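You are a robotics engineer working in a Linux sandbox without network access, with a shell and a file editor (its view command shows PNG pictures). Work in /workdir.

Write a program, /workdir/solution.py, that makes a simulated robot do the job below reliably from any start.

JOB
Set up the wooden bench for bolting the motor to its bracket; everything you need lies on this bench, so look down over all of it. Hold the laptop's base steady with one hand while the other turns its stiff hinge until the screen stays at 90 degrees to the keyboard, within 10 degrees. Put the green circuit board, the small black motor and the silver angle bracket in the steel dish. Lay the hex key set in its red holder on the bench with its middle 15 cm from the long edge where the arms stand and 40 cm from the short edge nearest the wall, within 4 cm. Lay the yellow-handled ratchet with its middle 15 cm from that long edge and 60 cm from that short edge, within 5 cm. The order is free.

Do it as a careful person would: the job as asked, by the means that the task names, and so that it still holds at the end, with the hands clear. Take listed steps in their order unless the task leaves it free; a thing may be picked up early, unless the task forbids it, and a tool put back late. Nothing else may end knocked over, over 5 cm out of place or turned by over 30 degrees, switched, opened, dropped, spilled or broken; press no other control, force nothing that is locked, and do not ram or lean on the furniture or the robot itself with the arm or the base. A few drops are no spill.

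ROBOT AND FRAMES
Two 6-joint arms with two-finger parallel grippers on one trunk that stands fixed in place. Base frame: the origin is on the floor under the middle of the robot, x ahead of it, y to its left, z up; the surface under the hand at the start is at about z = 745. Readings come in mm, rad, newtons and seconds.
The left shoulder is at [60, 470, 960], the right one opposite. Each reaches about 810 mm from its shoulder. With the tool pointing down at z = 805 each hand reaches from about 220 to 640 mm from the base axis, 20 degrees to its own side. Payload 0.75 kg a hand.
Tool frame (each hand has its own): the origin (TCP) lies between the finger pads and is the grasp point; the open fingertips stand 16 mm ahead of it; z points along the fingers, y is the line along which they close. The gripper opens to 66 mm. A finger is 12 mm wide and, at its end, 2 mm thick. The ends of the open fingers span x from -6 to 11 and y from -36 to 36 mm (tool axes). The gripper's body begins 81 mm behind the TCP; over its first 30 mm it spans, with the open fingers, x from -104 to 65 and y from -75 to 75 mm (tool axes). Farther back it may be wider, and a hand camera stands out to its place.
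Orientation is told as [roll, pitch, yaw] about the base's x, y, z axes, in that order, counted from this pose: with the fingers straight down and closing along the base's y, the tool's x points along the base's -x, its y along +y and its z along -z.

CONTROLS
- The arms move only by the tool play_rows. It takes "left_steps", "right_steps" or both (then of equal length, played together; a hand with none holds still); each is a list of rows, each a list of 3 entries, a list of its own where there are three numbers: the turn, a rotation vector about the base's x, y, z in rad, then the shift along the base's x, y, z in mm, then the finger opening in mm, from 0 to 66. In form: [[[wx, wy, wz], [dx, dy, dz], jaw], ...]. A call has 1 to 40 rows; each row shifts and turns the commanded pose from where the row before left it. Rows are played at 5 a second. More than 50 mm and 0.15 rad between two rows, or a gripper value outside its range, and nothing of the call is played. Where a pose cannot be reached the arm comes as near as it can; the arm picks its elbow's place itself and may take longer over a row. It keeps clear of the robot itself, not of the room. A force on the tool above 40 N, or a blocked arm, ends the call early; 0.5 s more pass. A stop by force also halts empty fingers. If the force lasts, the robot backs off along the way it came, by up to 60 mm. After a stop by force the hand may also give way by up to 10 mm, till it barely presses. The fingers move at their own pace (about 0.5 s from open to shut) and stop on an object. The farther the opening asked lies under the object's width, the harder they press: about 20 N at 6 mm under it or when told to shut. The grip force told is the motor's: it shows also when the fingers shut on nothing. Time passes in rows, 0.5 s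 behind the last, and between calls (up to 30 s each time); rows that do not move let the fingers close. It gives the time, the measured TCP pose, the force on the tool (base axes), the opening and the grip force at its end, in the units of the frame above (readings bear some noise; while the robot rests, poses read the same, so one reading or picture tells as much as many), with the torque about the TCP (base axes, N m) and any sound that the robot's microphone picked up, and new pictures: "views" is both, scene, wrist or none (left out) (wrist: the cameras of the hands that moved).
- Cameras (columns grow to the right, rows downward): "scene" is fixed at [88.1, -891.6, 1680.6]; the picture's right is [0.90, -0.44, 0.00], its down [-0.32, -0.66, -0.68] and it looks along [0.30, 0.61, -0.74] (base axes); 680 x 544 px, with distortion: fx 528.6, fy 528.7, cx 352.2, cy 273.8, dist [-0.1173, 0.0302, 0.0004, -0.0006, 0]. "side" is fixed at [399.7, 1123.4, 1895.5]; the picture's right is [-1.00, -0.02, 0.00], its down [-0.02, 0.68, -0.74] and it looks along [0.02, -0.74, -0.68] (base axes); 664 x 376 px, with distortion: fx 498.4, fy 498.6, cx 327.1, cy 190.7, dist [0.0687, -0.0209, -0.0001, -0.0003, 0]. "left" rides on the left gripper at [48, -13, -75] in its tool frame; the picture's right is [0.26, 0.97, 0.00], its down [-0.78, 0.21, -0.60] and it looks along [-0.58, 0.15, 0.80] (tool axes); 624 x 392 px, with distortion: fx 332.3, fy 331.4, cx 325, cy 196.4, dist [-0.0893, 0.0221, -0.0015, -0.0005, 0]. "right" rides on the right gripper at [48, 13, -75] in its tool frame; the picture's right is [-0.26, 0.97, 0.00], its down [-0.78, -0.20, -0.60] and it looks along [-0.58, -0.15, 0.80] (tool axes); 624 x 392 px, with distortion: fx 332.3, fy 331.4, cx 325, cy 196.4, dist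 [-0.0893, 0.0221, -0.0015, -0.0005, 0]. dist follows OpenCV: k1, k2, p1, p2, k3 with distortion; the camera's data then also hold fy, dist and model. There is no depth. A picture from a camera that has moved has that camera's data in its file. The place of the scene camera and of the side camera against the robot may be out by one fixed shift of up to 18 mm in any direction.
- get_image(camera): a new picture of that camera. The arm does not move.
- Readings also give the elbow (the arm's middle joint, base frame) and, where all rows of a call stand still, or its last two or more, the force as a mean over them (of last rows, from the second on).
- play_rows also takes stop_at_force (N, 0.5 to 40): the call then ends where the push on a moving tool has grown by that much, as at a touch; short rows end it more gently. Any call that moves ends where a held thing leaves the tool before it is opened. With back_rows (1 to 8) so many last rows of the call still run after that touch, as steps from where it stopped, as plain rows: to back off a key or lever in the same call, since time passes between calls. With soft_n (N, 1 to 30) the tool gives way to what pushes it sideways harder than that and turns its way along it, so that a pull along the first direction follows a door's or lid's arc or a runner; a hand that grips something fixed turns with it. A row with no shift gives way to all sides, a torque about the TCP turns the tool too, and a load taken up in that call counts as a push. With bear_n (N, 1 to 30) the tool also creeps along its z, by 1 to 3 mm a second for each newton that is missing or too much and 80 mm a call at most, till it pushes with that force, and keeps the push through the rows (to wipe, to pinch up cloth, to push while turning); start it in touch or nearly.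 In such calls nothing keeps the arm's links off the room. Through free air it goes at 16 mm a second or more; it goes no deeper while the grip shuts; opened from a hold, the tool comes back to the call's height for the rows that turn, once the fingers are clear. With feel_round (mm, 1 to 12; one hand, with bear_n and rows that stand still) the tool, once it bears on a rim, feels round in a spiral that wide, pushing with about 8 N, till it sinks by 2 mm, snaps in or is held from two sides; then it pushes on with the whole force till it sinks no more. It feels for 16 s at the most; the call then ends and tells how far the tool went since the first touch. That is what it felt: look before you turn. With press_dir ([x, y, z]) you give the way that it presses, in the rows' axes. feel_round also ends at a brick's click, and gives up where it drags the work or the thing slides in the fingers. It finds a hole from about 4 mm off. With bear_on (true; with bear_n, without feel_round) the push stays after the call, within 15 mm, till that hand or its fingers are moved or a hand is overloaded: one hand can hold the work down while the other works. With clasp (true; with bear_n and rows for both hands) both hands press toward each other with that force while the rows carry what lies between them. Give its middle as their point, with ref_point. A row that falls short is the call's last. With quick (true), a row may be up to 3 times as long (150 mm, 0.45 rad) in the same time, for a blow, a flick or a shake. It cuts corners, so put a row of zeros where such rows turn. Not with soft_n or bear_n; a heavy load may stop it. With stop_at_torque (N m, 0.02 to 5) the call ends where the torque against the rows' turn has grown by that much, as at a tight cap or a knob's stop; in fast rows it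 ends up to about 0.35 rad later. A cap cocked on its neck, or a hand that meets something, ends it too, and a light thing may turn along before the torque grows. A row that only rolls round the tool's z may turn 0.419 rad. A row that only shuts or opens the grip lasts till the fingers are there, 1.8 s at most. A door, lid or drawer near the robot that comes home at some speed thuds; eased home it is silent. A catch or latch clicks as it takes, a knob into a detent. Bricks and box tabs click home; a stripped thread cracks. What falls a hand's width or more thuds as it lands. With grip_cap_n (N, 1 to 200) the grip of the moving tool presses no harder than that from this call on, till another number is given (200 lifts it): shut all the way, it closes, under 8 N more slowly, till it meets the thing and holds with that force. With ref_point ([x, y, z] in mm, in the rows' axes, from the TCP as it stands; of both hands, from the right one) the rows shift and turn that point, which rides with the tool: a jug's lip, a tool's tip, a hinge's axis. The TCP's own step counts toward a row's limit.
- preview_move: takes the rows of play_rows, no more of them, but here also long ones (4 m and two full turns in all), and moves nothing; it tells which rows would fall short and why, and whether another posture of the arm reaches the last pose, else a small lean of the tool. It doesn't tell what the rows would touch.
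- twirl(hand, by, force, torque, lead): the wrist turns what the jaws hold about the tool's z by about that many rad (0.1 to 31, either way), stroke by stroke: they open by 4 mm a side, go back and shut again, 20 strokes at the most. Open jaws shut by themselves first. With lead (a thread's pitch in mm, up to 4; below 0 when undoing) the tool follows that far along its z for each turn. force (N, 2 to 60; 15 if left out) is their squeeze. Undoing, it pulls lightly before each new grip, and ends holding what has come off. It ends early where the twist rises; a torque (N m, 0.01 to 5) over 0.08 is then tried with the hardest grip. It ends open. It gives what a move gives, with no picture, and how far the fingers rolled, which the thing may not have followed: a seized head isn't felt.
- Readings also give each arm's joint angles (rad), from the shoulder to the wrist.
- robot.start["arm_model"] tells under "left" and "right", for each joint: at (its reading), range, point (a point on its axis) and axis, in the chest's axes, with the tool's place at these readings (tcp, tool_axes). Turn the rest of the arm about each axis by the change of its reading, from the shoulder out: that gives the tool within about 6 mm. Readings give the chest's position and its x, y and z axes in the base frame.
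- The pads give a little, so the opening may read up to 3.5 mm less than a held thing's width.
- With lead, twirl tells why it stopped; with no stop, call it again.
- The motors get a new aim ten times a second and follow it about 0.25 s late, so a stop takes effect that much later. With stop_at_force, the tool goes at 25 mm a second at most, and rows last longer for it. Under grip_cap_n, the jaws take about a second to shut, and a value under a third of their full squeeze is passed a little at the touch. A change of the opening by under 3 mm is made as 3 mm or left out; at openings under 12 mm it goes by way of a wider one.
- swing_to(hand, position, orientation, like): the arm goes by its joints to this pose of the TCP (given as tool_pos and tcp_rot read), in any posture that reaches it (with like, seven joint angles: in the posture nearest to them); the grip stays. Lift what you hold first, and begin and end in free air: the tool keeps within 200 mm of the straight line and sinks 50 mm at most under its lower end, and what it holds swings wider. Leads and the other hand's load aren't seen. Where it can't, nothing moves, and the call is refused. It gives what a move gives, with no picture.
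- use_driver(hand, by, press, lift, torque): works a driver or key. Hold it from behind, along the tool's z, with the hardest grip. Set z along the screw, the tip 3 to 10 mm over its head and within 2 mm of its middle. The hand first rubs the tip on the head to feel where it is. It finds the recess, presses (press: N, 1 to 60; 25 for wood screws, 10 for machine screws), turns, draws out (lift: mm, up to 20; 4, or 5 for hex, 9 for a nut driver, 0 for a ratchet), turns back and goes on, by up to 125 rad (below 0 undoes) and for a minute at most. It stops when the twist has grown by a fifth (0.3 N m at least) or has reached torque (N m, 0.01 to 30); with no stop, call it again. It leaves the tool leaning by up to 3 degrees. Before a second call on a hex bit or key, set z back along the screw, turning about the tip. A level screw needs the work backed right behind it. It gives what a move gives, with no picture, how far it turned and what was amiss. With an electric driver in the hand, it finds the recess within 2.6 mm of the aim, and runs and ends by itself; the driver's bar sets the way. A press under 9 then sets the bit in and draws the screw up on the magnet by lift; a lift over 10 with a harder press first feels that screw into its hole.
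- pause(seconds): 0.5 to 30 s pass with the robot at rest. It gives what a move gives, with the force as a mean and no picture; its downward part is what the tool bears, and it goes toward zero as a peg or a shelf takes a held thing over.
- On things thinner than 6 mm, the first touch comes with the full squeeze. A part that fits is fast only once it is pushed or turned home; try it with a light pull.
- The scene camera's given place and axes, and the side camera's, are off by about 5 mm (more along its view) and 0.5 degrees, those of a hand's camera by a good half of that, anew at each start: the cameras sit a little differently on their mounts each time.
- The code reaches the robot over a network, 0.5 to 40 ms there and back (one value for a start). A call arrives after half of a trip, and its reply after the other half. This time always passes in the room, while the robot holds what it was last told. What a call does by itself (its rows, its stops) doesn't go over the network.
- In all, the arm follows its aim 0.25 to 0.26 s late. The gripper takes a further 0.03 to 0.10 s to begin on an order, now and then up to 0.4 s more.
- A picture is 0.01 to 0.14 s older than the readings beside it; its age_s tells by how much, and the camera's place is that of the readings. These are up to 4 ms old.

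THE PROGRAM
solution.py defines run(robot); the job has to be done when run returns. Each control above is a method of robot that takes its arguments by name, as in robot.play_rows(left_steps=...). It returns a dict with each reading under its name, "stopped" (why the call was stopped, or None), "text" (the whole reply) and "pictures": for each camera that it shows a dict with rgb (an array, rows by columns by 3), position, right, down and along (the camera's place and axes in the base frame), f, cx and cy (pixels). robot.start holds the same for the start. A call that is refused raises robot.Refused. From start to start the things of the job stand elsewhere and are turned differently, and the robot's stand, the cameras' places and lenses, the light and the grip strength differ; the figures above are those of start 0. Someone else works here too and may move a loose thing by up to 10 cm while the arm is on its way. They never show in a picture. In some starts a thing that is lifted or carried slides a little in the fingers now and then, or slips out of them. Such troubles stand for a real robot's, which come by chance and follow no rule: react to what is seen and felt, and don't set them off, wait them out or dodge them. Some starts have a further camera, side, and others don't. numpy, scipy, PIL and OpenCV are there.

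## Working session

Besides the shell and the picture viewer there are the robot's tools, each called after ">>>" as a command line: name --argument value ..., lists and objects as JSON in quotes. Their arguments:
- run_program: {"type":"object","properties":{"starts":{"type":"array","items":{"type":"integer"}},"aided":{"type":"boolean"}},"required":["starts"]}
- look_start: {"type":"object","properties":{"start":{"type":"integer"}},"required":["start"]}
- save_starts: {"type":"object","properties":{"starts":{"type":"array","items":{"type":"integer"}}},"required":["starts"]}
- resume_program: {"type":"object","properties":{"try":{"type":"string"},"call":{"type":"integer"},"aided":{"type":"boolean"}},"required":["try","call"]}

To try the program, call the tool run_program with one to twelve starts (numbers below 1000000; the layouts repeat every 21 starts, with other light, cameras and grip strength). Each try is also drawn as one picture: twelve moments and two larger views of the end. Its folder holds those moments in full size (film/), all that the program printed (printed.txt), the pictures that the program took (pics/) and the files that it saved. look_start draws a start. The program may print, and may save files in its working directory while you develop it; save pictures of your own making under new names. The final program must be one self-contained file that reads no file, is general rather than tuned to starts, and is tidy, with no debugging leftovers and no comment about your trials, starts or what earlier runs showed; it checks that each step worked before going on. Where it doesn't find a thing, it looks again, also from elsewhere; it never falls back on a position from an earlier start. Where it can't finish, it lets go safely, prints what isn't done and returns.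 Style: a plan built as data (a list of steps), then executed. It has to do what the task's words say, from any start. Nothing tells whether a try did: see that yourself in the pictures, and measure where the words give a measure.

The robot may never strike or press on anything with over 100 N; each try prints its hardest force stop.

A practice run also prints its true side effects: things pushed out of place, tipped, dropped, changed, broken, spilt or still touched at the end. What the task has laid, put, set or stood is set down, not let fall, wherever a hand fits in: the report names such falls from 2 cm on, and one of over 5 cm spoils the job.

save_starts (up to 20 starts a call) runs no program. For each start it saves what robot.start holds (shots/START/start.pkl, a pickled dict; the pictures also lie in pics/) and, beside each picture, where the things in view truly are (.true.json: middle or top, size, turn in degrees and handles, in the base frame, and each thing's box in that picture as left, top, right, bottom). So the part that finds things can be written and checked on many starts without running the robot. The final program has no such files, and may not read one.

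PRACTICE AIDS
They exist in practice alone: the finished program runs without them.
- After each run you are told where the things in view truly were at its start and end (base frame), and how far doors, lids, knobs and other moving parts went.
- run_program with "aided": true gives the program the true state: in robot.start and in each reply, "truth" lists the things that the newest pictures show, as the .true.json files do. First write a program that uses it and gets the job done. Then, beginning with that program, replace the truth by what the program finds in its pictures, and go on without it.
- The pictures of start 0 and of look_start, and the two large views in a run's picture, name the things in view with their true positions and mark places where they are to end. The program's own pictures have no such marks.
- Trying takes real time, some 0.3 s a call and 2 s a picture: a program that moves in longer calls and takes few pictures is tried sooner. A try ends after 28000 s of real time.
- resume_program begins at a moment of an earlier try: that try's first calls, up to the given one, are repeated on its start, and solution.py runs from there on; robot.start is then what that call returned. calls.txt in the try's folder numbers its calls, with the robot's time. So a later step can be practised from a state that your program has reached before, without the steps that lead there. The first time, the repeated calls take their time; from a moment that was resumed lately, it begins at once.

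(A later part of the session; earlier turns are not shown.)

```bash
cd /workdir && cat src/c_view.py
```

```text
# ------------------------------------------------------------------ fitting shapes to pictures

PLAIN_WOOD = np.array([5.05, 0.19, -0.4])       # the bench's lightness and hues in white light
MODEL_ERROR = 1.2                               # mm by which the shapes differ from the things
BALL = np.array([way / length(way) for way in grid(*[(-1, 0, 1)] * 3) if way.any()])
# The outline of an open finger's end as the hand's camera sees it: corners, and the way inward.
FINGER_OUTLINE = np.array([(13.5, 60.5, -22, -1, 0, 0), (8.7, 33, 16, -1, 1, 0),
                           (-1.8, 33, 16, 0, 1, 0), (-14.7, 36.2, -22, 0, 1, 0)])
MOUNT_SHIFTS = grid(np.linspace(-7, 7, 25), np.linspace(-7, 7, 25), np.linspace(-11, 11, 21))
GLARE = 5.4                                     # from this lightness on, its hues are washed out


def ramp(value, low, high):
    return ((value - low) / (high - low)).clip(0, 1)


def blur(image, sigma):
    return cv2.GaussianBlur(np.float32(image), (0, 0), sigma)


def above_mean(image, weights, sigma):
    """How far each pixel lies above the weighted mean of its surroundings."""
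    sums, total = (cv2.blur(cv2.blur(np.float32(one), (5 * sigma // 2,) * 2), (5 * sigma // 2,) * 2)
                   for one in (image * weights, weights))
    return image - sums / (total + 1e-3)


class Error:
    """How far a camera or an arm lies from where it is told to be."""

    def __init__(self, size):
        self.pose = np.zeros(size)


class View:
    """A picture and its camera, which is fixed in the room or rides on a hand."""

    def __init__(self, picture, mount, hand=None):
        self.picture, self.mount, self.fault = picture, mount, hand and hand.fault
        eye = np.array(picture["position"], float)
        origin, axes = hand.read_pose if hand else (eye, np.eye(3))
        self.eye = (eye - origin) @ axes
        self.axes = axes.T @ np.array([picture["right"], picture["down"], picture["along"]], float).T
        self.carrier = partial(hand.true_pose, hand.joints) if hand else lambda: (origin, axes)
        self.blind = np.zeros(picture["rgb"].shape[:2], np.uint8)     # where the robot shows

    def camera(self):
        origin, axes = self.carrier()
        return origin + axes @ (self.eye + self.mount.pose[3:]), axes @ turn(self.mount.pose[:3]) @ self.axes

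    def project(self, points):
        """Pixels of points; those behind or far beside the camera land outside the picture."""
        eye, axes = self.camera()
        local = (points - eye) @ axes
        flat = local[..., :2] / np.maximum(local[..., 2:], 0.3 * length(local)[..., None])
        x, y = flat[..., 0], flat[..., 1]
        square = np.minimum(x * x + y * y, 1.6)
        k1, k2, p1, p2, k3 = self.picture["dist"]
        gain = 1 + square * (k1 + square * (k2 + square * k3))
        right = x * gain + 2 * p1 * x * y + p2 * (square + 2 * x * x)
        down = y * gain + 2 * p2 * x * y + p1 * (square + 2 * y * y)
        return np.stack([self.picture["cx"] + self.picture["f"] * right,
                         self.picture["cy"] + self.picture["fy"] * down], -1)

    @staticmethod
    def sample(image, pixels, outside=0):
        pixels = np.float32(pixels).reshape(len(pixels), -1, 2)
        return cv2.remap(image, pixels, None, cv2.INTER_LINEAR, borderValue=(outside,) * 4)

    def shows(self, pixels):
        return self.sample(self.blind, pixels, 1).reshape(pixels.shape[:-1]) == 0

    def cover(self, middles, radii, joined=False):
        """Marks the pixels that these balls take up, or the hull of them all, as blind."""
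        eye, axes = self.camera()
        ahead = (middles - eye) @ axes[:, 2] > radii + 12
        skins = self.project(middles[ahead, None] + (radii[ahead, None, None] + 2) * BALL)
        for skin in [skins.reshape(-1, 2)] if joined and ahead.any() else skins:
            cv2.fillConvexPoly(self.blind, cv2.convexHull(np.int32(skin)), 1)

    @cached_property
    def tones(self):
        return blur(np.sqrt(np.float32(self.picture["rgb"])), 0.8)

    @cached_property
    def evidence(self):
        """For each colour, how much each pixel speaks for it (1) or against it (-1)."""
        rgb = blur(self.picture["rgb"], 0.7)
        r, g, b = np.log(rgb + 10).transpose(2, 0, 1)
        hues = np.dstack([(r + g + b) / 3, r - g, b - (r + g) / 2])
        pixels = self.project(grid(np.arange(230, 760, 12), np.arange(-480, 480, 12), [BENCH_Z]))
        top = self.sample(hues, pixels)[self.shows(pixels), 0]
        top = top[(top[:, 2] < -0.17) | (top[:, 0] > GLARE)]
        wood = PLAIN_WOOD
        if len(top) > 10:
            top = top[top[:, 0] >= np.percentile(top[:, 0], 90) - 0.8]
            wood = np.median(top[top[:, 2] <= np.percentile(top[:, 2], 75)], 0)
            if wood[0] > GLARE:
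                wood = np.r_[wood[0] + 0.1, PLAIN_WOOD[1:]]
        light, redder, bluer = np.float32(hues - wood).transpose(2, 0, 1)
        lit = ramp(light, -0.9, -0.5) * (1 - self.blind)
        glare = ramp(rgb[..., 0], 243, 252) * ramp(-above_mean(rgb[..., 2], lit, 60), -60, -35)
        pale = (bluer - redder) / 0.59          # 0 on wood, 1 on anything grey
        green = ramp(-redder - 0.3 * bluer.clip(0), 0.16, 0.4)
        red = ramp(redder, 0.15, 0.35)
        yellow = ramp(-bluer - 1.6 * redder, 0.1, 0.22) * (1 - green)
        grey = np.maximum(ramp(pale, 0.35, 0.7) * (1 - glare), ramp(-light, 0.9, 1.4))
        foreign = np.max([grey, green, red, yellow * (1 - glare)], 0)
        grey = grey * (1 - green) * (1 - red)
        grain = cv2.erode(blur(np.abs(blur(r - b, 1.2) - blur(r - b, 5)), 4), np.ones((13, 13)))
        woody = lit * ((ramp(grain, 0.005, 0.014) - 0.5) * ramp(-rgb[..., 2], -250, -235)
                       + (above_mean(r - b, lit, 18) / 0.06).clip(-1.5, 1.5))
        dark, metal = 2 * grey * ramp(-light, 0.1, 0.6) - 1, 2 * grey - 1 + glare
        dusky = np.maximum(dark, 2 * ramp(-light, 0.55, 0.95) - 1)
        dimmed = ramp(-above_mean(light, 1 - grey, 10), 0.02, 0.25)
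        return {WOOD: woody, FLOOR: -woody, BARE: -0.6 * foreign, MIXED: 1.3 * foreign - 0.3,
                DARK: dark, DUSKY: dusky, METAL: metal, GLOSSY: np.maximum(dark, 0.7 * metal),
                MIRROR: np.maximum(0.7 * metal, 1.1 * dimmed - 0.5),
                GREEN: green + foreign - 1, RED: red + foreign - 1,
                YELLOW: np.maximum(yellow + foreign - 1, -0.3),
                BLUE: np.maximum(ramp(bluer, 0.5, 0.7) + foreign - 1, 0.5 * dusky),
                WHITE: 2 * ramp(light, -0.3, 0.1) * np.maximum(grey, glare) - 1}


class Outline:
    """The edges of one thing that one view should show, and where the picture has them."""

    def __init__(self, view, thing, things):
        self.view, self.thing = view, thing
        eye, _ = view.camera()
        pieces = []
        for part in thing.shape.parts:
            origin, axes = thing.frame_of(part)
            spacing = max(5 * length(eye - origin) / view.picture["f"], np.ptp(part.corners) / 45)
            points, along = part.edge_points(spacing, part.edges_seen((eye - origin) @ axes))
            pieces.append(np.c_[points, along, np.full(len(points), part.on_lid)])
        self.marks = np.vstack(pieces)
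        self.marks = self.marks[view.shows(view.project(self.world()))] if len(self.marks) else self.marks
        points = self.world()
        free = np.all([other.met(points, eye, -0.3).min(0) > 1 for other in things], 0)
        self.marks = self.marks[free]
        self.pixels = view.project(points[free])
        self.blur = MODEL_ERROR * view.picture["f"] / length(points[free] - eye)
        self.weights = 1 / (1 + self.blur ** 2) / max(1, free.sum() / 12)     # neighbouring marks err alike
        along = view.project(self.world(0.5)) - self.pixels
        self.across = along[:, ::-1] * [1, -1] / (length(along)[:, None] + 1e-9)

    def world(self, ahead=0.0):
        local, pose = self.marks[:, :3] + ahead * self.marks[:, 3:6], self.thing.pose
        (origin, axes), (hinge, lid) = frame(pose), lid_frame(pose, pose[LID])
        return np.where(self.marks[:, 6:] > 0, hinge + local @ lid.T, origin + local @ axes.T)

    def slopes(self, items):
        """How the marks' pixels move with each entry (first axis) of these items' poses."""
        slopes = []
        for item in items:
            pose = item.pose
            for item.pose in pose + 1e-4 * np.eye(len(pose)):
                bears = item in (self.thing, self.view.mount, self.view.fault)
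                slopes.append(self.view.project(self.world()) if bears else self.pixels)
            item.pose = pose
        return 1e4 * (np.array(slopes) - self.pixels)

    def match(self, reach):
        """How far across each mark the strongest near edge lies, and how clear that edge is."""
        steps = np.arange(-reach - 1, reach + 1.1, 0.5)
        pixels = self.pixels[:, None] + steps[:, None] * self.across[:, None]
        tones, shown = self.view.sample(self.view.tones, pixels), self.view.shows(pixels)
        rise = length(tones[:, 4:] - tones[:, :-4]) * (shown[:, 4:] & shown[:, :-4])
        peak = rise[:, 1:-1] * (rise[:, 1:-1] >= np.maximum(rise[:, 2:], rise[:, :-2]))
        best = (np.sqrt(peak) * np.exp(-0.7 * (steps[3:-3] / reach) ** 2)).argmax(1)
        rows = np.arange(len(best))
        before, top, after = (rise[rows, best + k] for k in range(3))
        between = (0.25 * (before - after) / np.minimum(before - 2 * top + after, -1e-3)).clip(-0.25, 0.25)
        return steps[best + 3] + between, ((peak[rows, best] - 0.5) / 1.5).clip(0, 1)

    def hits(self):
        """For each mark, how surely the picture has an edge just there."""
        misses, trust = self.match(3)
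        return trust * (np.abs(misses) < 1.5)


def outlines(views, things, among):
    every = [Outline(view, thing, among) for view in views for thing in things]
    return [outline for outline in every if len(outline.marks)]


def edge_hits(views, things, among):
    return np.hstack([np.zeros(5)] + [outline.hits() for outline in outlines(views, things, among)])


def sharpness(views, things, among):
    """The share of these things' edges that the pictures bear out."""
    return edge_hits(views, things, among).mean()


class Belief:
    """The settled poses of things, cameras and arms, and the covariance of their errors."""

    def __init__(self, spreads):
        self.means, self.covariance = {}, np.zeros((0, 0))
        for item, spread in spreads.items():
            self.admit(item, np.diag(spread ** 2))

    def entries(self, item):
        return np.array([one is item for one in self.means for _ in one.pose], bool)

    def admit(self, item, covariance):
        self.drop(item)
        self.means[item] = item.pose.copy()
        self.covariance = block_diag(self.covariance, covariance)

    def drop(self, item):
        keep = ~self.entries(item)
        self.covariance = self.covariance[keep][:, keep]
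        self.means.pop(item, None)

    def loosen(self, item, spreads):
        entries = self.entries(item)
        self.covariance[entries, entries] += spreads ** 2

    @property
    def root(self):
        return np.linalg.cholesky(self.covariance + 1e-10 * np.eye(len(self.covariance)))

    @property
    def offsets(self):
        """How far the poses are just now from the settled ones."""
        return np.hstack([item.pose - mean for item, mean in self.means.items()])

    def move_to(self, offsets):
        for item, mean in self.means.items():
            item.pose = mean + offsets[self.entries(item)]

    def revert(self):
        self.move_to(0 * self.offsets)

    def align(self, views, things, among):
        """Tries the three ways in which the poses are least sure, and goes where most edges meet."""
        seen = outlines(views, things, among)
        if sum(len(outline.marks) for outline in seen) < 10:
            return
        slopes = [np.tensordot(self.root.T, outline.slopes(self.means), 1) for outline in seen]
        across = np.hstack([(slope * outline.across).sum(2) for slope, outline in zip(slopes, seen)])
        ways, sizes, _ = np.linalg.svd(across / np.sqrt(across.shape[1]), full_matrices=False)
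        shares = grid(*[np.linspace(-2.6, 2.6, 2 * min(int(size / 1.6) + 1, 13) + 1) for size in sizes[:3]])
        shares = shares[length(shares) < 3]
        strength = np.full(len(shares), 1e-3)
        for slope, outline in zip(slopes, seen):
            view, soft = outline.view, blur(outline.view.tones, 1.5)
            pixels = np.float32(outline.pixels + np.tensordot(shares, np.tensordot(ways[:, :3].T, slope, 1), 1))
            one, other = (pixels + np.float32(side * outline.across) for side in (2.5, -2.5))
            rise = length(view.sample(soft, one) - view.sample(soft, other))
            strength += (rise.clip(max=4) * (view.shows(one) & view.shows(other))).sum(1)
        best = shares[(strength * (1 - 0.015 * length(shares) ** 2)).argmax()]
        self.move_to(self.offsets + self.root @ ways[:, :3] @ best)

    def fit(self, views, things, among, reaches, least=0.0):
        """Fits the poses to the edges; keeps them, and says so, if this share of the edges is met."""
        root = self.root
        information = unit = np.eye(len(root))
        for reach in reaches:
            seen = outlines(views, things, among)
            if not seen:
                break
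            misses, trust = np.hstack([outline.match(np.hypot(reach, outline.blur.mean())) for outline in seen])
            stray = np.hypot(reach / 4, np.hstack([outline.blur for outline in seen]) / 2)
            slopes = np.hstack([(outline.slopes(self.means) * outline.across).sum(2) for outline in seen])
            slopes = slopes.T @ root
            weights = trust = trust * np.hstack([outline.weights for outline in seen])
            gone = np.linalg.solve(root, self.offsets)
            for _ in range(5):
                information = slopes.T * weights @ slopes + unit
                step = np.linalg.solve(information, slopes.T * weights @ misses - gone)
                weights = trust / (1 + ((misses - slopes @ step) / stray) ** 2)
            self.move_to(root @ (gone + step))
        if least and sharpness(views, things, among) < least:
            self.revert()
            return False
        self.means = {item: item.pose.copy() for item in self.means}
        self.covariance = root @ np.linalg.solve(information, root.T)
        return True


def finger_contrast(view):
    """For each of the MOUNT_SHIFTS, how clearly the open fingers stand out where they should."""
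    origin, axes = view.carrier()
    marks = np.vstack([np.linspace(a, b, 10) for a, b in zip(FINGER_OUTLINE, FINGER_OUTLINE[1:])])
    marks = np.vstack([marks, marks * [1, -1, 1, 1, -1, 1]])
    moved = marks[:, :3] - (MOUNT_SHIFTS - view.mount.pose[3:])[:, None]
    sides = (view.project(origin + (moved + depth * marks[:, 3:]) @ axes.T) for depth in (0.5, -0.5))
    inside, outside = (view.sample(view.tones.mean(2), pixels) for pixels in sides)
    return (outside - inside).clip(0, 3).mean(1)


def plan_points(low, counts, step):
    x, y = np.meshgrid(*(low[k] + step * np.arange(counts[k]) for k in (0, 1)), indexing="ij")
    return np.dstack([x, y, np.full(x.shape, BENCH_Z)])


def scores(view, candidates, known, step, shifts):
    """How well candidates (first axis), moved by up to `shifts` steps, suit the colours."""
    eye, _ = view.camera()
    shape, middle = candidates[0].shape, candidates[0].pose[:2]
    corners = np.vstack([origin + part.corners @ axes.T for one in candidates for part in shape.parts
                         for origin, axes in [one.frame_of(part)]])
    flat = (eye + (corners - eye) * (eye[2] - BENCH_Z) / (eye[2] - corners[:, 2:]).clip(60))[:, :2]
    flat = flat.clip(middle - 650, middle + 650)
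    low = flat.min(0) - 5 * step
    counts = (np.ptp(flat, axis=0) / step).astype(int) + 11
    points = plan_points(low, counts, step).reshape(-1, 3)
    window = plan_points(low - shifts * step, counts + 2 * shifts, step)
    pixels = view.project(window)
    shown = view.shows(pixels)
    for other in known:
        covered = np.isfinite(other.met(window[shown], eye, 2.5).min(0))
        shown[shown] = (covered | (shape is LAPTOP)) if other.shape is BENCH else ~covered
    around = FLOOR if shape is BENCH else BARE
    colours = np.array([part.colour for part in shape.parts])
    maps = {colour: view.sample(view.evidence[colour], pixels) * shown for colour in {*colours, around}}
    fits, areas = [], []
    for one in candidates:
        met = one.met(points, eye)
        body = np.isfinite(met.min(0)).reshape(counts)
        painted = np.where(body, colours[met.argmin(0)].reshape(counts), -1)
        painted[(cv2.dilate(np.uint8(body), np.ones((7, 7))) > 0) & ~body] = around
        areas.append(body.sum() + 1)
        fits.append(sum(cv2.matchTemplate(image, np.float32(painted == colour), cv2.TM_CCORR)
                        for colour, image in maps.items()))
    return np.array(fits) / np.mean(areas)


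def search(views, shape, poses, known, step, reach, count=1):
    """The things (with their fit) that suit the colours best, within reach of these poses."""
    candidates = [Thing(shape, pose) for pose in poses]
    shifts = (np.broadcast_to(reach, 2) / step).astype(int)
    fits, found = sum(scores(view, candidates, known, step, shifts) for view in views), []
    for _ in range(count):
        k, i, j = np.unravel_index(fits.argmax(), fits.shape)
        found.append((fits[k, i, j], Thing(shape, poses[k] + np.r_[step * ([i, j] - shifts), 0, 0, 0])))
        apart = int(40 / step)
        fits[:, max(i - apart, 0):i + apart, max(j - apart, 0):j + apart] = -9
    return found


def varied(pose, yaws, lids=(0,)):
    return pose + grid([0], [0], [0], rad(yaws), rad(lids))


def leeway(shape, mm):
    """Spreads for the pose of a thing that stands on the bench, known to about so many mm."""
    return mm * np.array([1, 1, 0, 0.01 * (shape is not DISH), 0.015 * (shape is LAPTOP)])


# The size of a cell, and the turns and lid angles that a first search tries.
SEARCHES = {BENCH.name: (12, range(-60, 61, 4), [0]),
            LAPTOP.name: (11, range(0, 360, 10), [55, 90, 120]),
            DISH.name: (5, [0], [0]),
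            RATCHET.name: (4, range(0, 360, 10), [0])}


def locate(views, shape, middle, reach, known):
    """The best matches (fit, thing), in their order, for a shape within reach of (x, y, lift)."""
    step, yaws, lids = SEARCHES.get(shape.name, (3.5, range(0, shape.period, 15), [0]))
    rough = search(views, shape, varied(np.r_[middle, 0, 0], yaws, lids), known, step, reach, 4)
    turns = np.linspace(-0.8, 0.8, 7) * np.ptp(yaws[:2]) if len(yaws) > 1 else [0]
    tilts = np.arange(-15, 16, 7.5) if shape is LAPTOP else [0]
    return sorted((search(views, shape, varied(thing.pose, turns, tilts), known, 0.55 * step, 5 * step)[0]
                   for fit, thing in rough if fit >= min(rough[0][0], 0.5 * rough[0][0])),
                  key=itemgetter(0), reverse=True)


def likeliest(views, shape, poses, known):
    """The thing at the pose that suits colours and edges best; in doubt, one near the first."""
    candidates, step = [Thing(shape, pose) for pose in poses], 6 if shape is LAPTOP else 3
    merit = sum(scores(view, candidates, known, step, np.zeros(2, int))[:, 0, 0] for view in views)
    merit += [0.003 * (edge_hits(views, [one], known + [one]) - 0.4).sum() for one in candidates]
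    return candidates[(merit + 0.03 * (np.abs(poses - poses[0]) < leeway(shape, 5) + 1e-6).sum(1)).argmax()]


def credit(views, fit, thing, known):
    """A match's merit by colours and edges together; it cannot lie where something else does."""
    clash = thing.gap_to([one for other in known if other.shape is not BENCH for one in other.solids()]) < 1
    return fit + sum(0.7 * sharpness([view], [thing], known + [thing]) - 0.3 * clash for view in views)


def recognise(view, expected, reach, known):
    """The best match (merit, thing) in a close picture; in doubt, one where the thing was expected."""
    shape, (eye, _) = expected.shape, view.camera()
    matches = locate([view], shape, expected.pose[:3], reach, known)[:1]
    flips = range(0, shape.period, 90 if shape is BRACKET else 180)[1:]
    turns = [0] if shape is DISH else range(-18, 19, 6)
    for pose in [*varied(matches[0][1].pose, flips), expected.pose]:
        matches += search([view], shape, varied(pose, turns), known, 2, 20)
    matches += search([view], shape, [expected.pose], known, 2, 0)
    merits = []
    for fit, thing in matches:
        floating = Belief({thing: leeway(shape, 8) + 5 * np.eye(5)[LIFT]})
        floating.fit([view], [thing], known + [thing], (9, 6, 4, 3))
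        edges = sharpness([view], [thing], known + [thing])
        merit = min(fit + 0.7 * edges, (fit + 0.7 * edges) * ramp(edges, 0.15, 0.3))
        ray = frame(thing.pose)[0] - eye
        thing.pose[:3] += ray * (expected.pose[LIFT] - thing.pose[LIFT]) / ray[2]
        thing.pose[LIFT] = expected.pose[LIFT]
        merits.append((merit + 0.3 * ramp(-length(thing.pose[:2] - expected.pose[:2]), -60, -5), thing))
    return max(merits, key=itemgetter(0))
```

```bash
cd /workdir && cat src/h_skills.py src/i_plan.py
```

```text
# ------------------------------------------------------------------ turning the screen

def shifted(pose, other, mm, degrees):
    return length(pose[:2] - other[:2]) > mm or abs(wrap(pose[YAW] - other[YAW])) > rad(degrees)


def confirm(work, hand, shape, planned, point):
    """Checks that a thing still lies as planned; returns where this point of it is now."""
    if shifted(work.measure(shape), planned, 14, 4):
        raise Trouble(f"the {shape.name} is not where it was")
    work.calibrate(hand)
    (origin, axes), (new_origin, new_axes) = frame(planned), frame(work[shape].pose)
    return new_origin + new_axes @ axes.T @ (point - origin)


def screen_is_upright(work):
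    return LAPTOP in work and abs(work[LAPTOP].pose[LID] - UPRIGHT) < rad(7)


def put_aside(work, shape, lane):
    """Moves a thing to a free place near by, out of this lane."""
    here = work[shape].pose[:2]
    places = bench_poses(here + grid(*[np.arange(-200, 201, 25)] * 2), 8)
    merit = room_for(shape, places, work[BENCH], work.solids(shape, BENCH) + lane, 70)
    merit -= 0.06 * length(places[:, :2] - here) + 0.03 * np.abs(places[:, 0] - 330)
    chosen = np.argsort(-merit)[:120]
    move_thing(work, shape, places[chosen], merit[chosen])


def slide(work, shape, spots, shift):
    """Slides a thing over the bench, with the shut fingers at one of these spots beside it."""
    planned, way = work[shape].pose, shift / length(shift)
    hand, pos, rot = plan_slide(work.hands, work[shape], spots, shift, work.solids(shape, BENCH))
    work.park(work.other(hand))
    hand.jaw = SHUT
    hand.go(pos - 22 * way + 50 * UP, rot, work.obstacles(hand))
    pos = confirm(work, hand, shape, planned, pos)
    hand.approach(pos - 22 * way, rot, np.outer([28, 10, 0], UP))
    hand.settle(pos - 22 * way, rot, 5)
    try:
        hand.push(pos, rot, way, length(shift))
    finally:
        work.note(work[shape].slid(way * max((hand.pose[0] - pos) @ way, 0)), 10)
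        hand.settle(hand.pose[0] - 22 * way, rot, 10)
        hand.settle(hand.pose[0] + 50 * UP, rot, 12)
        work.measure(shape)


def slide_laptop(work, travel):
    """Slides the laptop so far along its hinge, or first makes room for it and for the hand."""
    laptop = work[LAPTOP]
    origin, axes = frame(laptop.pose)
    way = np.sign(travel) * axes[:, 0]
    lane = [base_solid(laptop.slid(far * way).pose) for far in (-55, abs(travel) + 55)]
    for thing in work.known():
        if thing.shape.grips and thing.gap_to(lane) < 5:
            return put_aside(work, thing.shape, lane)
    if work.home is None:
        work.home = origin
    spots = origin - (LAPTOP_HALF[0] + 6) * way + np.outer(LAPTOP_BALANCE + np.array([0, 20, 40]), axes[:, 1])
    slide(work, LAPTOP, spots, abs(travel) * way)


def bring_within_reach(work):
    laptop, solids = work[LAPTOP], work.solids(LAPTOP, BENCH)
    for travel in (15, -15, 30, -30, 45, -45, 60, -60, 75, -75):
        try:
            plan_lid(work.hands, laptop.slid(travel * frame(laptop.pose)[1][:, 0]).pose, solids)
        except Stuck:
            continue
        return slide_laptop(work, travel + np.copysign(8, travel))
    raise Stuck("no way to reach the laptop with both hands")


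def laptop_is_home(work):
    return work.home is None or length(work[LAPTOP].pose[:2] - work.home[:2]) < 38


def slide_laptop_back(work):
    origin, axes = frame(work[LAPTOP].pose)
    travel = (work.home - origin) @ axes[:, 0]
    for share in (0.8, 0.6, 0.45):
        with suppress(Stuck):
            return slide_laptop(work, share * travel)
    raise Stuck("no way to reach the side of the laptop")


def turn_screen(work):
    """One hand presses on the palm rest while the other pushes the lid near its top edge."""
    work.need(LAPTOP)
    laptop, solids = work[LAPTOP].pose, work.solids(LAPTOP, BENCH)
    try:
        holder, pos, rot, pusher, spot, push_rot, face = plan_lid(work.hands, laptop, solids)
    except Stuck:
        return bring_within_reach(work)

    def contact(*angles):
        return lid_contact(pusher, work[LAPTOP].pose, np.array(angles), spot, push_rot, face)[0]

    work.park(pusher)
    holder.jaw = pusher.jaw = SHUT
    holder.go(pos + 50 * UP, rot, work.obstacles(holder))
    pos = confirm(work, holder, LAPTOP, laptop, pos)
    holder.approach(pos, rot, np.outer([28, 8], UP))
    holder.rest(10, bear_n=10, press_dir=[0, 0, -1], bear_on=True)
    if length(holder.pose[0] - pos) > 22:
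        raise Trouble("the hand has not come to rest on the laptop's base")
    pusher.go(contact(laptop[LID] + face * 0.16)[0], push_rot, work.obstacles(pusher))
    work.calibrate(pusher)
    angle, miss = laptop[LID], np.zeros(3)
    for _ in range(3):
        path, _ = pusher.solve(contact(*np.linspace(angle, UPRIGHT, 8)) + miss, push_rot)
        pusher.trace(path, 8, pressing=True)
        angle = work.measure(LAPTOP)[LID]
        miss = pusher.pose[0] - contact(angle)[0]
        if face * (angle - UPRIGHT) < rad(4.5) or length(miss) > 45:
            break
    pusher.settle(contact(UPRIGHT + face * 0.25)[0], push_rot, 12)
    work.park(pusher)
    holder.settle(pos + 50 * UP, rot, 12)
    work.park(holder)
    work.measure(LAPTOP)


# ------------------------------------------------------------------ moving things

def take(work, shape, hand, grasp):
    """Looks closely, grips and lifts; returns the grasp as it came out."""
    def look():
        work.inspect(hand, shape)
        if shifted(work[shape].pose, planned, 22, 14):
            raise Trouble(f"the {shape.name} lies otherwise than planned")
        return tool_at(work[shape].pose, grasp)

    planned = work[shape].pose
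    work.park(work.other(hand))
    hand.jaw = OPEN
    pos, rot = tool_at(planned, grasp)
    hand.go(pos + rot @ LOOK, rot, work.obstacles(hand))
    pos, rot = look()
    hand.jaw = opening(grasp.width, True)
    hand.line(pos + rot @ HOVER * 1.15, rot)
    pos, rot = look()
    hand.approach(pos, rot, np.outer([0.55, 0.2, 0], rot @ HOVER))
    if length(hand.pose[0] - pos) > 12:
        raise Trouble(f"the {hand.side} hand does not get to the {shape.name}")
    hand.grip(SHUT)
    if not -5 < hand.width - grasp.width < 5 or hand.width < EMPTY:
        raise Trouble(f"the fingers have missed the {shape.name}: they are {hand.width:.0f} mm apart")
    thing = work[shape]
    (pos, rot), (origin, axes) = hand.pose, frame(thing.pose)
    points = origin + thing.points(20) @ axes.T
    hand.load, hand.held = np.c_[(points - pos) @ rot, np.full(len(points), 3)], hand.width
    work.lose(shape, pos)
    work.blanks.clear()
    hand.settle(pos + UP * raised(thing.pose), rot, 12)
    return grasp._replace(pos=(pos - origin) @ axes)


def find_dish(work, hand, grasp, place):
    """Looks at the dish past the load, and follows it if it has been moved; returns the place."""
    for _ in range(2):
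        before = work.dish_place
        work.inspect(hand, DISH)
        place = place + work.dish_place - before
        if length(work.dish_place - before) < 15:
            return place
        pos, rot = tool_at(place, grasp)
        hand.line(hand.pose[0] + 25 * UP)
        hand.go(pos + UP * (raised(place) + 15), rot, work.obstacles(hand))
    raise Trouble("the dish does not stay in one place")


def look_in_dish(work, shape, hand):
    view = work.inspect(hand, DISH)
    merit, found = recognise(view, work.in_dish(shape.name), 45, [])
    if merit < 0.7:
        raise Slipped(f"the {shape.name} is not to be seen in the dish")
    work.note(found)


def put(work, shape, hand, grasp, place):
    """Carries the held thing to its place, sets it down there and looks at it."""
    pos, rot = tool_at(place, grasp)
    hand.go(pos + UP * raised(place), rot, work.obstacles(hand))
    if on_dish(place):
        place = find_dish(work, hand, grasp, place)
        pos, rot = tool_at(place, grasp)
    hand.approach(pos, rot, np.outer([0.6, 0.22], UP * raised(place)))
    hand.lower(pos, rot)
    if not on_dish(place) and hand.pose[0][2] > pos[2] + 13:
        raise Trouble(f"something lies where the {shape.name} is to go")
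    hand.load = NO_LOAD
    hand.grip(opening(grasp.width, False))
    work.note(Thing(shape, place))
    hand.settle(hand.pose[0] + rot @ HOVER, rot, 15)
    hand.line(pos + rot @ LOOK, rot)
    hand.grip(OPEN)
    if on_dish(place):
        look_in_dish(work, shape, hand)
    else:
        work.inspect(hand, shape)


def trace_slip(work, shape, hand, grasp, place):
    """A thing that has slipped near the dish, and is nowhere on the bench, has fallen into the dish."""
    spot = hand.pose[0]
    work.lose(shape, spot)
    if on_dish(place) and DISH in work and length(spot[:2] - work.dish_place[:2]) < 130:
        inside = place - work.dish_place
        back_off(work)
        work.survey(2)
        if shape not in work and DISH in work:
            work.note(Thing(shape, inside + work.dish_place))
            pos, rot = tool_at(inside + work.dish_place, grasp)
            work.park(work.other(hand))
            hand.go(pos + rot @ LOOK, rot, work.obstacles(hand))
            look_in_dish(work, shape, hand)


def draw_nearer(work, shape):
    """Rakes a thing toward the nearer shoulder."""
    origin, axes = frame(work[shape].pose)
    middle = origin + axes @ shape.grips[0].point * [1, 1, 0]
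    inward = min(((hand.shoulder - middle) * [1, 1, 0] for hand in work.hands), key=length)
    way = inward / length(inward)
    line = middle - np.outer(np.arange(150), way)
    behind = line[distance(line, work[shape].solids()) > 6][:1]
    slide(work, shape, behind, 70 * way)


def move_thing(work, shape, places, merit):
    """Takes a thing to the best of these places, or one leg of the way; else puts it back."""
    thing = work[shape]
    if all(length(thing.pose[:2] - hand.shoulder[:2]) > 590
           and rate(hand, shape, thing.pose[None], [], True).max() < -8 for hand in work.hands):
        with suppress(Stuck):
            return draw_nearer(work, shape)
    try:
        hand, grasp, place = plan_move(work.hands, thing, places, merit, work[BENCH], work.solids(shape, BENCH))
    except Trouble:
        work.lose(shape, thing.pose)
        raise
    hand.failures.append(tool_at(thing.pose, grasp))
    grasp = take(work, shape, hand, grasp)
    hand.failures.pop()
    try:
        put(work, shape, hand, grasp, place)
    except Slipped:
        trace_slip(work, shape, hand, grasp, place)
        raise
    except Trouble:
        if len(hand.load):
            put(work, shape, hand, grasp, thing.pose)
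        raise


def is_in_dish(work, shape):
    return shape.name in work.contents


def put_in_dish(work, shape):
    work.need(shape, DISH)
    middle = work[DISH].pose[:2]
    yaws = np.arange(24) * np.pi / 12
    boards = np.c_[about(2, yaws) @ [0, -16, DISH_FLOOR[1]] + np.r_[middle, 0], yaws, 0 * yaws]
    boards = np.vstack([boards, boards + np.pi * np.eye(5)[YAW]])
    if shape is BOARD:
        solids = work.solids(BENCH, BOARD, BRACKET, MOTOR)
        merit = [max(-60, *(rate(hand, MOTOR, packed(MOTOR, middle, board)[:2], solids, False).max()
                            for hand in work.hands)) for board in boards[:24]]
        move_thing(work, shape, boards, np.tile(merit, 2))
    elif is_in_dish(work, BOARD):
        places = packed(shape, middle, work.in_dish(BOARD.name).pose)
        move_thing(work, shape, places, np.zeros(len(places)))
    else:
        raise Stuck("the circuit board has to go in first")


def bench_spot(work, from_long_edge, from_short_edge):
    """A place measured from the edge where the arms stand and from the wall's end of the bench."""
    middle, axes = frame(work[BENCH].pose)
    return (middle + axes @ [from_long_edge - BENCH_HALF[0], BENCH_HALF[1] - from_short_edge, 0])[:2]


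def is_laid(work, shape, spot, within):
    return shape in work and length(work[shape].pose[:2] - bench_spot(work, *spot)) < 0.6 * within


def lay(work, shape, spot, within):
    work.need(shape)
    goal = bench_spot(work, *spot)
    places = bench_poses(goal + grid(*[np.array([0, -0.25, 0.25]) * within] * 2), 24)
    room = room_for(shape, places, work[BENCH], work.solids(shape, BENCH), 30)
    move_thing(work, shape, places, room - 0.7 * length(places[:, :2] - goal))


def back_off(work):
    """After trouble: sets down what is held, lets go, and draws back from whatever is near."""
    for hand in work.hands:
        if len(hand.load) or hand.clearance(hand.joints, hand.width, work.solids()) < 20:
            with suppress(Trouble):
                hand.let_go()
                pos, rot = hand.pose
                hand.settle(pos + rot @ HOVER, rot, 12)


def review(work):
    """Takes the hands away and measures once more what has been set up."""
    work.park()
    for shape in (LAPTOP, HEX_KEYS, RATCHET):
        if shape in work:
            work.measure(shape)


# ------------------------------------------------------------------ the job

Step = namedtuple("Step", "text action check details")

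PLAN = [
    Step("turn the laptop's screen to 90 degrees", turn_screen, screen_is_upright, {}),
    Step("leave the laptop where it stood", slide_laptop_back, laptop_is_home, {}),
    Step("put the circuit board in the dish", put_in_dish, is_in_dish, dict(shape=BOARD)),
    Step("put the motor in the dish", put_in_dish, is_in_dish, dict(shape=MOTOR)),
    Step("put the angle bracket in the dish", put_in_dish, is_in_dish, dict(shape=BRACKET)),
    Step("lay the hex key set at its place", lay, is_laid, dict(shape=HEX_KEYS, spot=(150, 400), within=40)),
    Step("lay the ratchet at its place", lay, is_laid, dict(shape=RATCHET, spot=(150, 600), within=50)),
]
PASSES, TRIES = 3, 12


def carry_out(work, step):
    tries = TRIES
    while tries > 0 and not step.check(work, **step.details):
        tries -= 1
        try:
            step.action(work, **step.details)
        except Trouble as trouble:
            print(f"{step.text}: {trouble}")
            back_off(work)
            if isinstance(trouble, Stuck):
                tries -= 5


def run(robot):
    work = Workplace(robot)
    for _ in range(PASSES):
        for step in PLAN:
            carry_out(work, step)
        with suppress(Trouble):
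            review(work)
        undone = [step for step in PLAN if not step.check(work, **step.details)]
        if not undone:
            return
    for step in undone:
        print(f"NOT DONE: {step.text}")
```

```bash
cd /workdir && cat dev/diag.py dev/sh.py dev/q2.py; cat src/b_shapes.py
```

```text
"""Dev wrapper: runs main with diagnostics against the truth (the program itself never sees it)."""
from tr import *
import main, time, functools, copy, copyreg, truth as _t
KEY={sh.name:k for k,sh in SH.items()}
def byname(n): return {s.name:s for s in [*SH.values(),PLATFORM]}[n]
copyreg.pickle(Shape,lambda s:(byname,(s.name,)))
S=dict(T={},raw={},t0=time.time(),rd={},fit=0,pics=[],depth=0); LOG=[]; CALLS=[]
class Spy:
    def __init__(s,r): s.r=r; s.Refused=r.Refused; s.start=r.start; s.eat(r.start); s.n=0
    def eat(s,d):
        if d.get('truth'):
            for t in d['truth']: S['raw'][t['name']]=t
            S['T'].update(tothings(_t.poses(S['raw'])))
        if 'time' in d: S['rd']=d
    def __getattr__(s,n):
        def f(**k):
            d=getattr(s.r,n)(**k); s.eat(d); s.n+=1
            CALLS.append((n,k,{a:b for a,b in d.items() if a not in('pictures','truth')}))
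            if n=='get_image': S['pics'].append(d['pictures'])
            if d.get('stopped'): P('   STOP',str(d['stopped'])[:110])
            if 'sound' in d.get('text',''): P('   SOUND',[l[:100] for l in d['text'].split('\n') if 'sound' in l])
            return d
        return f
OUT=[]
def P(*a):
    OUT.append(' '.join(map(str,[f"[{S['spy'].n if 'spy' in S else 0} {S['rd'].get('time',0):.0f}s]",*a])))
    if S.get('echo'): print(OUT[-1],flush=True)
def err(t):
    k=KEY.get(t.shape.name)
    if k not in S['T']: return f'{k and k[:3]}@{t.pose[0]:.0f},{t.pose[1]:.0f},{np.degrees(t.pose[3]):.0f}'+(f',lid{np.degrees(t.pose[4]):.0f}' if k=='laptop' else '')
    d=t.pose-S['T'][k].pose; a=np.degrees(wrap(d[3],rad(t.shape.period))) if k!='dish' else 0
    return f"{k[:3]}:{d[0]:.0f},{d[1]:.0f},{a:.0f}°"+(f",lid{np.degrees(t.pose[4]):.0f}/{np.degrees(S['T'][k].pose[4]):.0f}" if k=='laptop' else '')+('!!' if length(d[:2])>20 or abs(a)>20 else '')
def raw(shape):
    t=S['raw'].get(_t.NAMES[KEY[shape.name]]); return t and (t['centre'],t['yaw'],t['tilt'],t['foot_top_z'])
def flt(h): return f"J{np.degrees(h.fault.pose[:6])} B{h.fault.pose[6:].round()}"
def snapshot(w):
    c=copy.copy(w); c.robot=None; c.sights=None
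    memo={id(h.robot):None for h in w.hands}; memo[id(w.hands[0].readings)]={k:v for k,v in w.hands[0].readings.items() if k not in('pictures','truth','text')}
    hs=[]
    for h in w.hands: g=copy.copy(h); g.robot=None; hs.append(g)
    c.hands=hs; c.blanks=[]
    return copy.deepcopy(c,memo)
def wrapm(o,n,after,log=False):
    f=getattr(o,n)
    @functools.wraps(f)
    def g(*a,**k):
        if log:
            e=dict(call=n,work=snapshot(a[0]),args=[x.side if isinstance(x,Hand) else x for x in a[1:] if not isinstance(x,list)]); k0=len(S['pics'])
        try: r=f(*a,**k)
        finally:
            if log: e.update(pics=S['pics'][k0:],n=S['spy'].n,truth={k:t.pose.copy() for k,t in S['T'].items()},after=snapshot(a[0])); LOG.append(e)
        after(r,*a,**k); return r
    setattr(o,n,g)
W=main.Workplace
def install(verbose):
    wrapm(W,'fixed_views',lambda *a:0,True)
    wrapm(W,'find_furniture',lambda r,w,v:P('furniture',len(v),err(w[BENCH]),err(w[LAPTOP])))
    wrapm(W,'find_loose',lambda r,w,v,sh,l:P('loose',len(v),*[err(w[s]) if s in w else s.name+':none' for s in sh]))
    wrapm(W,'measure',lambda r,w,s:P(' measure',err(w[s])),True)
    wrapm(main,'recognise',lambda r,v,e,re,k:S.update(fit=r[0]))
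    wrapm(W,'inspect',lambda r,w,h,s:P('  inspect',h.side[0],err(w[s]),f"m {S['fit']:.2f} s {sharpness([r],[w[s]],w.known()):.2f}",flt(h) if verbose>1 else ''),True)
    wrapm(W,'calibrate',lambda r,w,h,*a:P('  calibrate',h.side[0],f'{sharpness([r],w.known(),w.known()):.2f}' if r else 'FAILED',flt(h),h.mount.pose[3:],err(w[BENCH]),err(w[LAPTOP])),True)
    wrapm(main,'plan_move',lambda m,*a:P('move',a[1].shape.name,m[0].side,'final' if (a[2]==m[2]).all(1).any() else 'relay',f'lean {np.degrees(np.arccos(-m[1].rot[2,2])):.0f} roll {np.degrees(m[1].rot[2,1]):.0f}',m[2][:3].round(),round(np.degrees(m[2][3]))))
    wrapm(main,'plan_lid',lambda m,*a:P('lid holder',m[0].side,m[1].round(),f'lean {np.degrees(np.arccos(-m[2][2,2])):.0f} spot',m[4],f'lean {np.degrees(np.arccos(-m[5][2,2])):.0f}'))
    wrapm(main,'plan_slide',lambda m,a,t,sp,sh,so:P('slide',t.shape.name,m[0].side,sh.round(),m[1].round(),f'lean {np.degrees(np.arccos(-m[2][2,2])):.0f}',m[2][:,2].round(2),raw(t.shape)))
    wrapm(main,'slide',lambda m,w,s,*a:P(' slid',raw(s)))
    wrapm(Hand,'let_go',lambda m,h:P('  let go',h.side,h.pose[0].round(),h.width))
    wrapm(main,'take',lambda r,w,s,h,g:P(' took',f'w {h.width:.1f} off',r.pos-g.pos))
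    wrapm(main,'put',lambda r,w,s,h,g,p:P(' put',raw(s)))
    if verbose>2:
        wrapm(Hand,'line',lambda r,h,pos,*a,**k:P('    line',h.side[0],'miss',h.pose[0]-pos,'F',h.reading('force')))
        wrapm(Hand,'grip',lambda r,h,j:P('    grip',j,h.width,h.pose[0]))
    def pr(*a): P('!!',*a); print(OUT[-1][:170])
    main.print=pr
def run(robot,verbose=1,scene_only=False):
    if scene_only: robot.start['pictures'].pop('side')
    S['spy']=Spy(robot)
    if robot.start.get('truth'):
        for k,t in true(which(robot)).items(): S['T'].setdefault(k,t)
    install(verbose)
    try: main.run(S['spy'])
    finally:
        P('end; cpu',round(time.process_time()),'wall',round(time.time()-S['t0'])); print(OUT[-1])
        open('log.txt','w').write('\n'.join(OUT)+'\n')
        pickle.dump((LOG,CALLS,robot.start),open('log.pkl','wb'))
"""sh.py RUN n n ... : draws the views logged at these call counts with the state that followed (b: before)"""
from diag import *
import diag
class Fake:
    def __init__(s,pics,start): s.pics=list(pics); s.start=start
    def get_image(s,camera): return {'pictures':s.pics.pop(0)}
def loadrun(run): return pickle.load(open(f'/workdir/runs/{run}/log.pkl','rb'))
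def revive(e,start,which='work'):
    w=copy.deepcopy(e[which]); w.robot=Fake(e['pics'],start); S['T']={k:Thing(SH.get(k,PLATFORM),p) for k,p in e['truth'].items()}
    return w,[{h.side:h for h in w.hands}.get(a,a) if isinstance(a,str) else a for a in e['args']]
def views(e,w):
    H={h.side:h for h in w.hands}
    return [w.covered(View(p,H[c].mount,H[c]) if c in H else View(p,w.mounts[c])) for d in e['pics'] for c,p in d.items()]
if __name__=='__main__':
    ims=[];lab=[]
    for a in sys.argv[1:]:
        if '_' in a: L,C,st=loadrun(a); continue
        es=[e for e in L if e['n']==int(a.rstrip('bt'))]; e=es[-1]
        w,_=revive(e,st,'work' if a[-1]=='b' else 'after')
        for v in views(e,w): ims.append(draw(v,list(S['T'].values()) if a[-1]=='t' else w.known(),2)); lab.append(a)
    mont(ims,3 if len(ims)>4 else 2,'/workdir/dev/m.png',624,lab)
from sh import *
import glob,re,ast
np.set_printoptions(suppress=True,precision=1,linewidth=200)
rows=[]
for d in sorted(glob.glob('/workdir/runs/0[23]*/log.pkl')):
    run=d.split('/')[-2]
    if run<'020': continue
    try: L,C,st=loadrun(run)
    except Exception as e: print(run,'x',e); continue
    lines=open(d[:-3]+'txt').read().split('\n')
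    def fault(n,side):
        e=[e for e in L if e['n']<=n][-1]; return {h.side:h for h in e['after'].hands}[side],e
    cur=None; puts={}
    for l in lines:
        m=re.match(r'\[(\d+) \d+s\] move (.*) (left|right) (final|relay) lean (\d+) roll (-?\d+) \[(.*)\] (-?\d+)',l)
        if m: cur=dict(n=int(m[1]),name=m[2],side=m[3],lean=int(m[5]),place=np.array(m[7].split(),float),yaw=int(m[8]))
        m=re.match(r'\[(\d+) \d+s\]  put (.*)',l)
        if m and cur and cur['place'][2]>1 and m[2]!='None':
            n=int(m[1]); t=ast.literal_eval(m[2]); s=cur['side']
            ks=[k for k in range(cur['n'],n) if C[k][0]=='play_rows' and s+'_steps' in C[k][1]]
            jaws=[C[k][1][s+'_steps'][0][2] for k in ks]
            sh=[k for k,j in zip(ks,jaws) if j==0]
            if not sh: continue
            h,_=fault(sh[0],s); z0=h.true_pose(np.delete(C[sh[0]][2][s+'_joint angles'],2))[0]
            h,e=fault(sh[-1],s); z1=h.true_pose(np.delete(C[sh[-1]][2][s+'_joint angles'],2))[0]
            puts[cur['name']]=t
            if t[3][0]<748: continue
            extra=''
            if cur['name']=='angle bracket' and 'motor' in puts and 'circuit board' in puts:
                T=e['truth']; b=T['board']; ax=about(2,b[3])[:2,:2]
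                mo=(T['motor'][:2]-b[:2])@ax; side=np.sign(mo[1])
                w=e['after']; be=w.in_dish('circuit board').pose; me=w.in_dish('motor').pose
                br=(np.array(t[0][:2])-b[:2])@ax
                rel=round(np.degrees(wrap(rad(cur['yaw'])-be[3]))*side/90)*90
                est=((me[:2]-be[:2])@about(2,be[3])[:2,:2])
                extra=f'motor {abs(mo[1]):.0f} est {abs(est[1]):.0f} rel {rel} bracket at {br[0]:.0f},{br[1]*side:.0f}'
            print(run,cur['name'][:7].ljust(7),'lean',cur['lean'],'high %.0f'%(z1[2]-z0[2]-cur['place'][2]),'z',t[0][2],'tilt',t[2],extra)
# ------------------------------------------------------------------ the shapes of things

WOOD, DARK, DUSKY, METAL, MIRROR, GLOSSY, GREEN, RED, YELLOW, BLUE, WHITE, MIXED, BARE, FLOOR = range(14)
LAPTOP_HALF, DECK, LAPTOP_BALANCE = np.array([178.5, 125.0]), 19.0, -35.0
HINGE = np.array([0.0, -119.0, 23.0])
LID_LENGTH, LID_HALF_THICK = 240.0, 3.5
BENCH_HALF = np.array([325.0, 525.0])
HEAT_SINK_TOP, BRACKET_BALANCE = 17.6, np.array([0.0, 6.7, 0.0])
DISH_FLOOR, DISH_RIM = (51.0, 4.0), (70.5, 42.5)        # radius and height
LIFT, YAW, LID = 2, 3, 4                                # a thing's pose is (x, y, lift, yaw, lid angle)


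class Part:
    """A convex piece of a thing and the colour that it shows."""

    def __init__(self, colour, corners, on_lid=False):
        self.colour, self.corners, self.on_lid = colour, corners, on_lid
        hull = ConvexHull(corners)
        self.planes = np.unique(hull.equations.round(4), axis=0)
        pairs = [(np.delete(hull.simplices[face], k), (face, other))
                 for face, others in enumerate(hull.neighbors) for k, other in enumerate(others)
                 if face < other and hull.equations[face, :3] @ hull.equations[other, :3] < 0.9999]
        self.edges = corners[np.array([ends for ends, _ in pairs])]
        self.edge_planes = hull.equations[np.array([faces for _, faces in pairs])]

    def edge_points(self, spacing, chosen=slice(None)):
        """Points spread along the edges, and each one's direction."""
        start, end = np.moveaxis(self.edges[chosen], 1, 0)
        counts = (length(end - start) / spacing).astype(int) + 1
        edge = np.repeat(np.arange(len(counts)), counts)
        share = (np.arange(len(edge)) - (np.cumsum(counts) - counts)[edge] + 0.5) / counts[edge]
        along = (end - start)[edge]
        return start[edge] + share[:, None] * along, along / length(along)[:, None]

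    def edges_seen(self, eye):
        """Which edges are outlines or sharp creases for an eye at this place."""
        facing = self.edge_planes[..., :3] @ eye + self.edge_planes[..., 3] > 0
        sharp = (self.edge_planes[:, 0, :3] * self.edge_planes[:, 1, :3]).sum(1) < 0.6
        return facing.any(1) & (sharp | ~facing.all(1))

    def met(self, points, eye, grown):
        """At what share of the way from the eye to each point the part is met, if at all."""
        normals = np.float32(self.planes[:, :3])
        outside = np.float32(normals @ eye + self.planes[:, 3] - grown)[:, None]
        closing = normals @ np.float32(eye - points).T + np.float32(1e-6)
        share = outside / closing
        enters = np.where(closing > 0, share, 0).max(0)
        return np.where(enters < np.where(closing < 0, share, 9).min(0), enters, np.inf)


def block(colour, xs, ys, zs, on_lid=False):
    return Part(colour, grid(xs, ys, zs), on_lid)


def rod(colour, middle, *sections, axis=2, sides=12):
    """A round piece along an axis, from its sections (radius, place along the axis)."""
    rings = [about(2, np.arange(sides) * 2 * np.pi / sides) @ [radius, 0, place]
             for radius, place in sections]
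    return Part(colour, np.roll(np.vstack(rings), axis + 1, 1) + middle)


# Where a thing is taken: the point between the pads, the heading of the closing line, the width
# there, and the height of the fingertips over the thing's foot.
Grip = namedtuple("Grip", "point closing width tips")
# A shape looks the same again after a turn by `period` degrees.
Shape = namedtuple("Shape", "name parts grips period", defaults=([], 360))

BENCH = Shape("bench", [block(WOOD, (-325, 325), (-525, 525), (-30, 0))])
PLATFORM = Shape("platform", [block(DARK, (-241.3, 176.5), (-603.3, 603.3), (28, 91))])
LAPTOP = Shape("laptop", [
    block(DARK, (-178.5, 178.5), (-125, 125), (0, DECK)),
    block(WHITE, (125, 176), (53, 116), (DECK, DECK + 0.5)),
    block(DUSKY, (-178.5, 178.5), (-4, LID_LENGTH), (-LID_HALF_THICK, LID_HALF_THICK), True),
    block(BLUE, (-168, 168), (25, 228), (-LID_HALF_THICK - 0.5, -LID_HALF_THICK), True)])
DISH = Shape("dish", [rod(METAL, 0, (50, 0), DISH_RIM, sides=36)], period=10)
BOARD = Shape("circuit board", [
    block(GREEN, (-35, 35), (-25, 25), (0, 1.6)),
    block(DARK, (-18, 12), (-15, 15), (1.6, HEAT_SINK_TOP)),
    block(GREEN, (21, 31), (-22, 22), (1.6, 12)),
    rod(MIXED, (-27, 12, 0), (4, 1.6), (4, 13), sides=8)], [Grip((-2, 0, 12), 90, 30, 8)])
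MOTOR = Shape("motor", [
    block(DARK, (-17.5, 17.5), (-17.5, 17.5), (0, 36.6)),
    block(GLOSSY, (-17.5, 17.5), (-17.5, 17.5), (36.6, 37)),
    rod(MIXED, 0, (2.5, 37), (2.5, 58), sides=6)],
    [Grip((0, 0, 24), 0, 35, 12), Grip((0, 0, 24), 90, 35, 12)], 90)
BRACKET = Shape("angle bracket", [
    block(METAL, (-25, 25), (-20, 17.5), (0, 3)),
    block(MIRROR, (-25, 25), (17.5, 20), (0, 30))], [Grip((0, 18.7, 23), 90, 2.5, 14)])
HEX_KEYS = Shape("hex key set", [
    block(RED, (-52, 52), (12, 18), (0, 27)),
    block(RED, (-52, 52), (-18, -12), (0, 27)),
    block(MIXED, (-44, 44), (-12, 12), (4, 24))], [Grip((0, 0, 16), 90, 36, 6)], 180)
RATCHET = Shape("ratchet", [
    rod(YELLOW, (0, 0, 13), (8, -99), (12.5, -92), (13, -80), axis=0),
    rod(GLOSSY, (0, 0, 13), (13, -80), (13.5, -50), (11, -19), axis=0),
    rod(YELLOW, (0, 0, 13), (11, -19), (11.5, -4), (9, 5), axis=0),
    rod(MIXED, (0, 0, 13), (7, 5), (7, 67), axis=0),
    rod(MIXED, (82, 0, 0), (16.5, 2), (16.5, 20))], [Grip((-8, 0, 13), 90, 26, 4)])


def frame(pose):
    """Origin and axes of a thing that stands at this pose, or at each of these poses."""
    return pose[..., :3] + BENCH_Z * UP, about(2, pose[..., YAW])


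def on_dish(pose):
    return pose[..., LIFT] > 1


def lid_frame(laptop, angle):
    """Origin and axes of the lid: x along the hinge, y up the lid, z out of its back."""
    origin, axes = frame(laptop)
    return origin + axes @ HINGE, axes @ about(0, angle)


class Thing:
    """A shape at a pose."""

    def __init__(self, shape, pose=(0, 0, 0, 0, 0)):
        self.shape, self.pose = shape, np.array(pose, float)

    def frame_of(self, part, pose=None):
        pose = self.pose if pose is None else pose
        return lid_frame(pose, pose[LID]) if part.on_lid else frame(pose)

    def points(self, spacing):
        """Points along all edges, in the thing's own axes."""
        return np.vstack([part.edge_points(spacing)[0] for part in self.shape.parts])

    def gap_to(self, solids):
        points = [origin + part.edge_points(15)[0] @ axes.T
                  for part in self.shape.parts for origin, axes in [self.frame_of(part)]]
        return distance(np.vstack(points), solids).min()

    def slid(self, shift):
        return Thing(self.shape, self.pose + np.r_[shift, 0, 0])

    def met(self, points, eye, grown=0.0):
        """Shares of the way from the eye to the points (columns) at which each part is met."""
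        frames = [self.frame_of(part) for part in self.shape.parts]
        return np.array([part.met((points - origin) @ axes, (eye - origin) @ axes, grown)
                         for part, (origin, axes) in zip(self.shape.parts, frames)])

    def solids(self):
        if self.shape is DISH:
            return self.dish_solids()
        pad = 5 if self.shape is PLATFORM else 0
        return [solid(part.corners.min(0), part.corners.max(0), *self.frame_of(part), pad)
                for part in self.shape.parts]

    def dish_solids(self):
        origin, _ = frame(self.pose)
        wall = np.subtract(DISH_RIM, DISH_FLOOR)
        return [solid((0, -15, -2), (length(wall), 15, 0), origin + axes @ np.insert(DISH_FLOOR, 1, 0),
                      axes @ about(1, -heading(wall))) for axes in about(2, np.arange(16) * np.pi / 8)]
```

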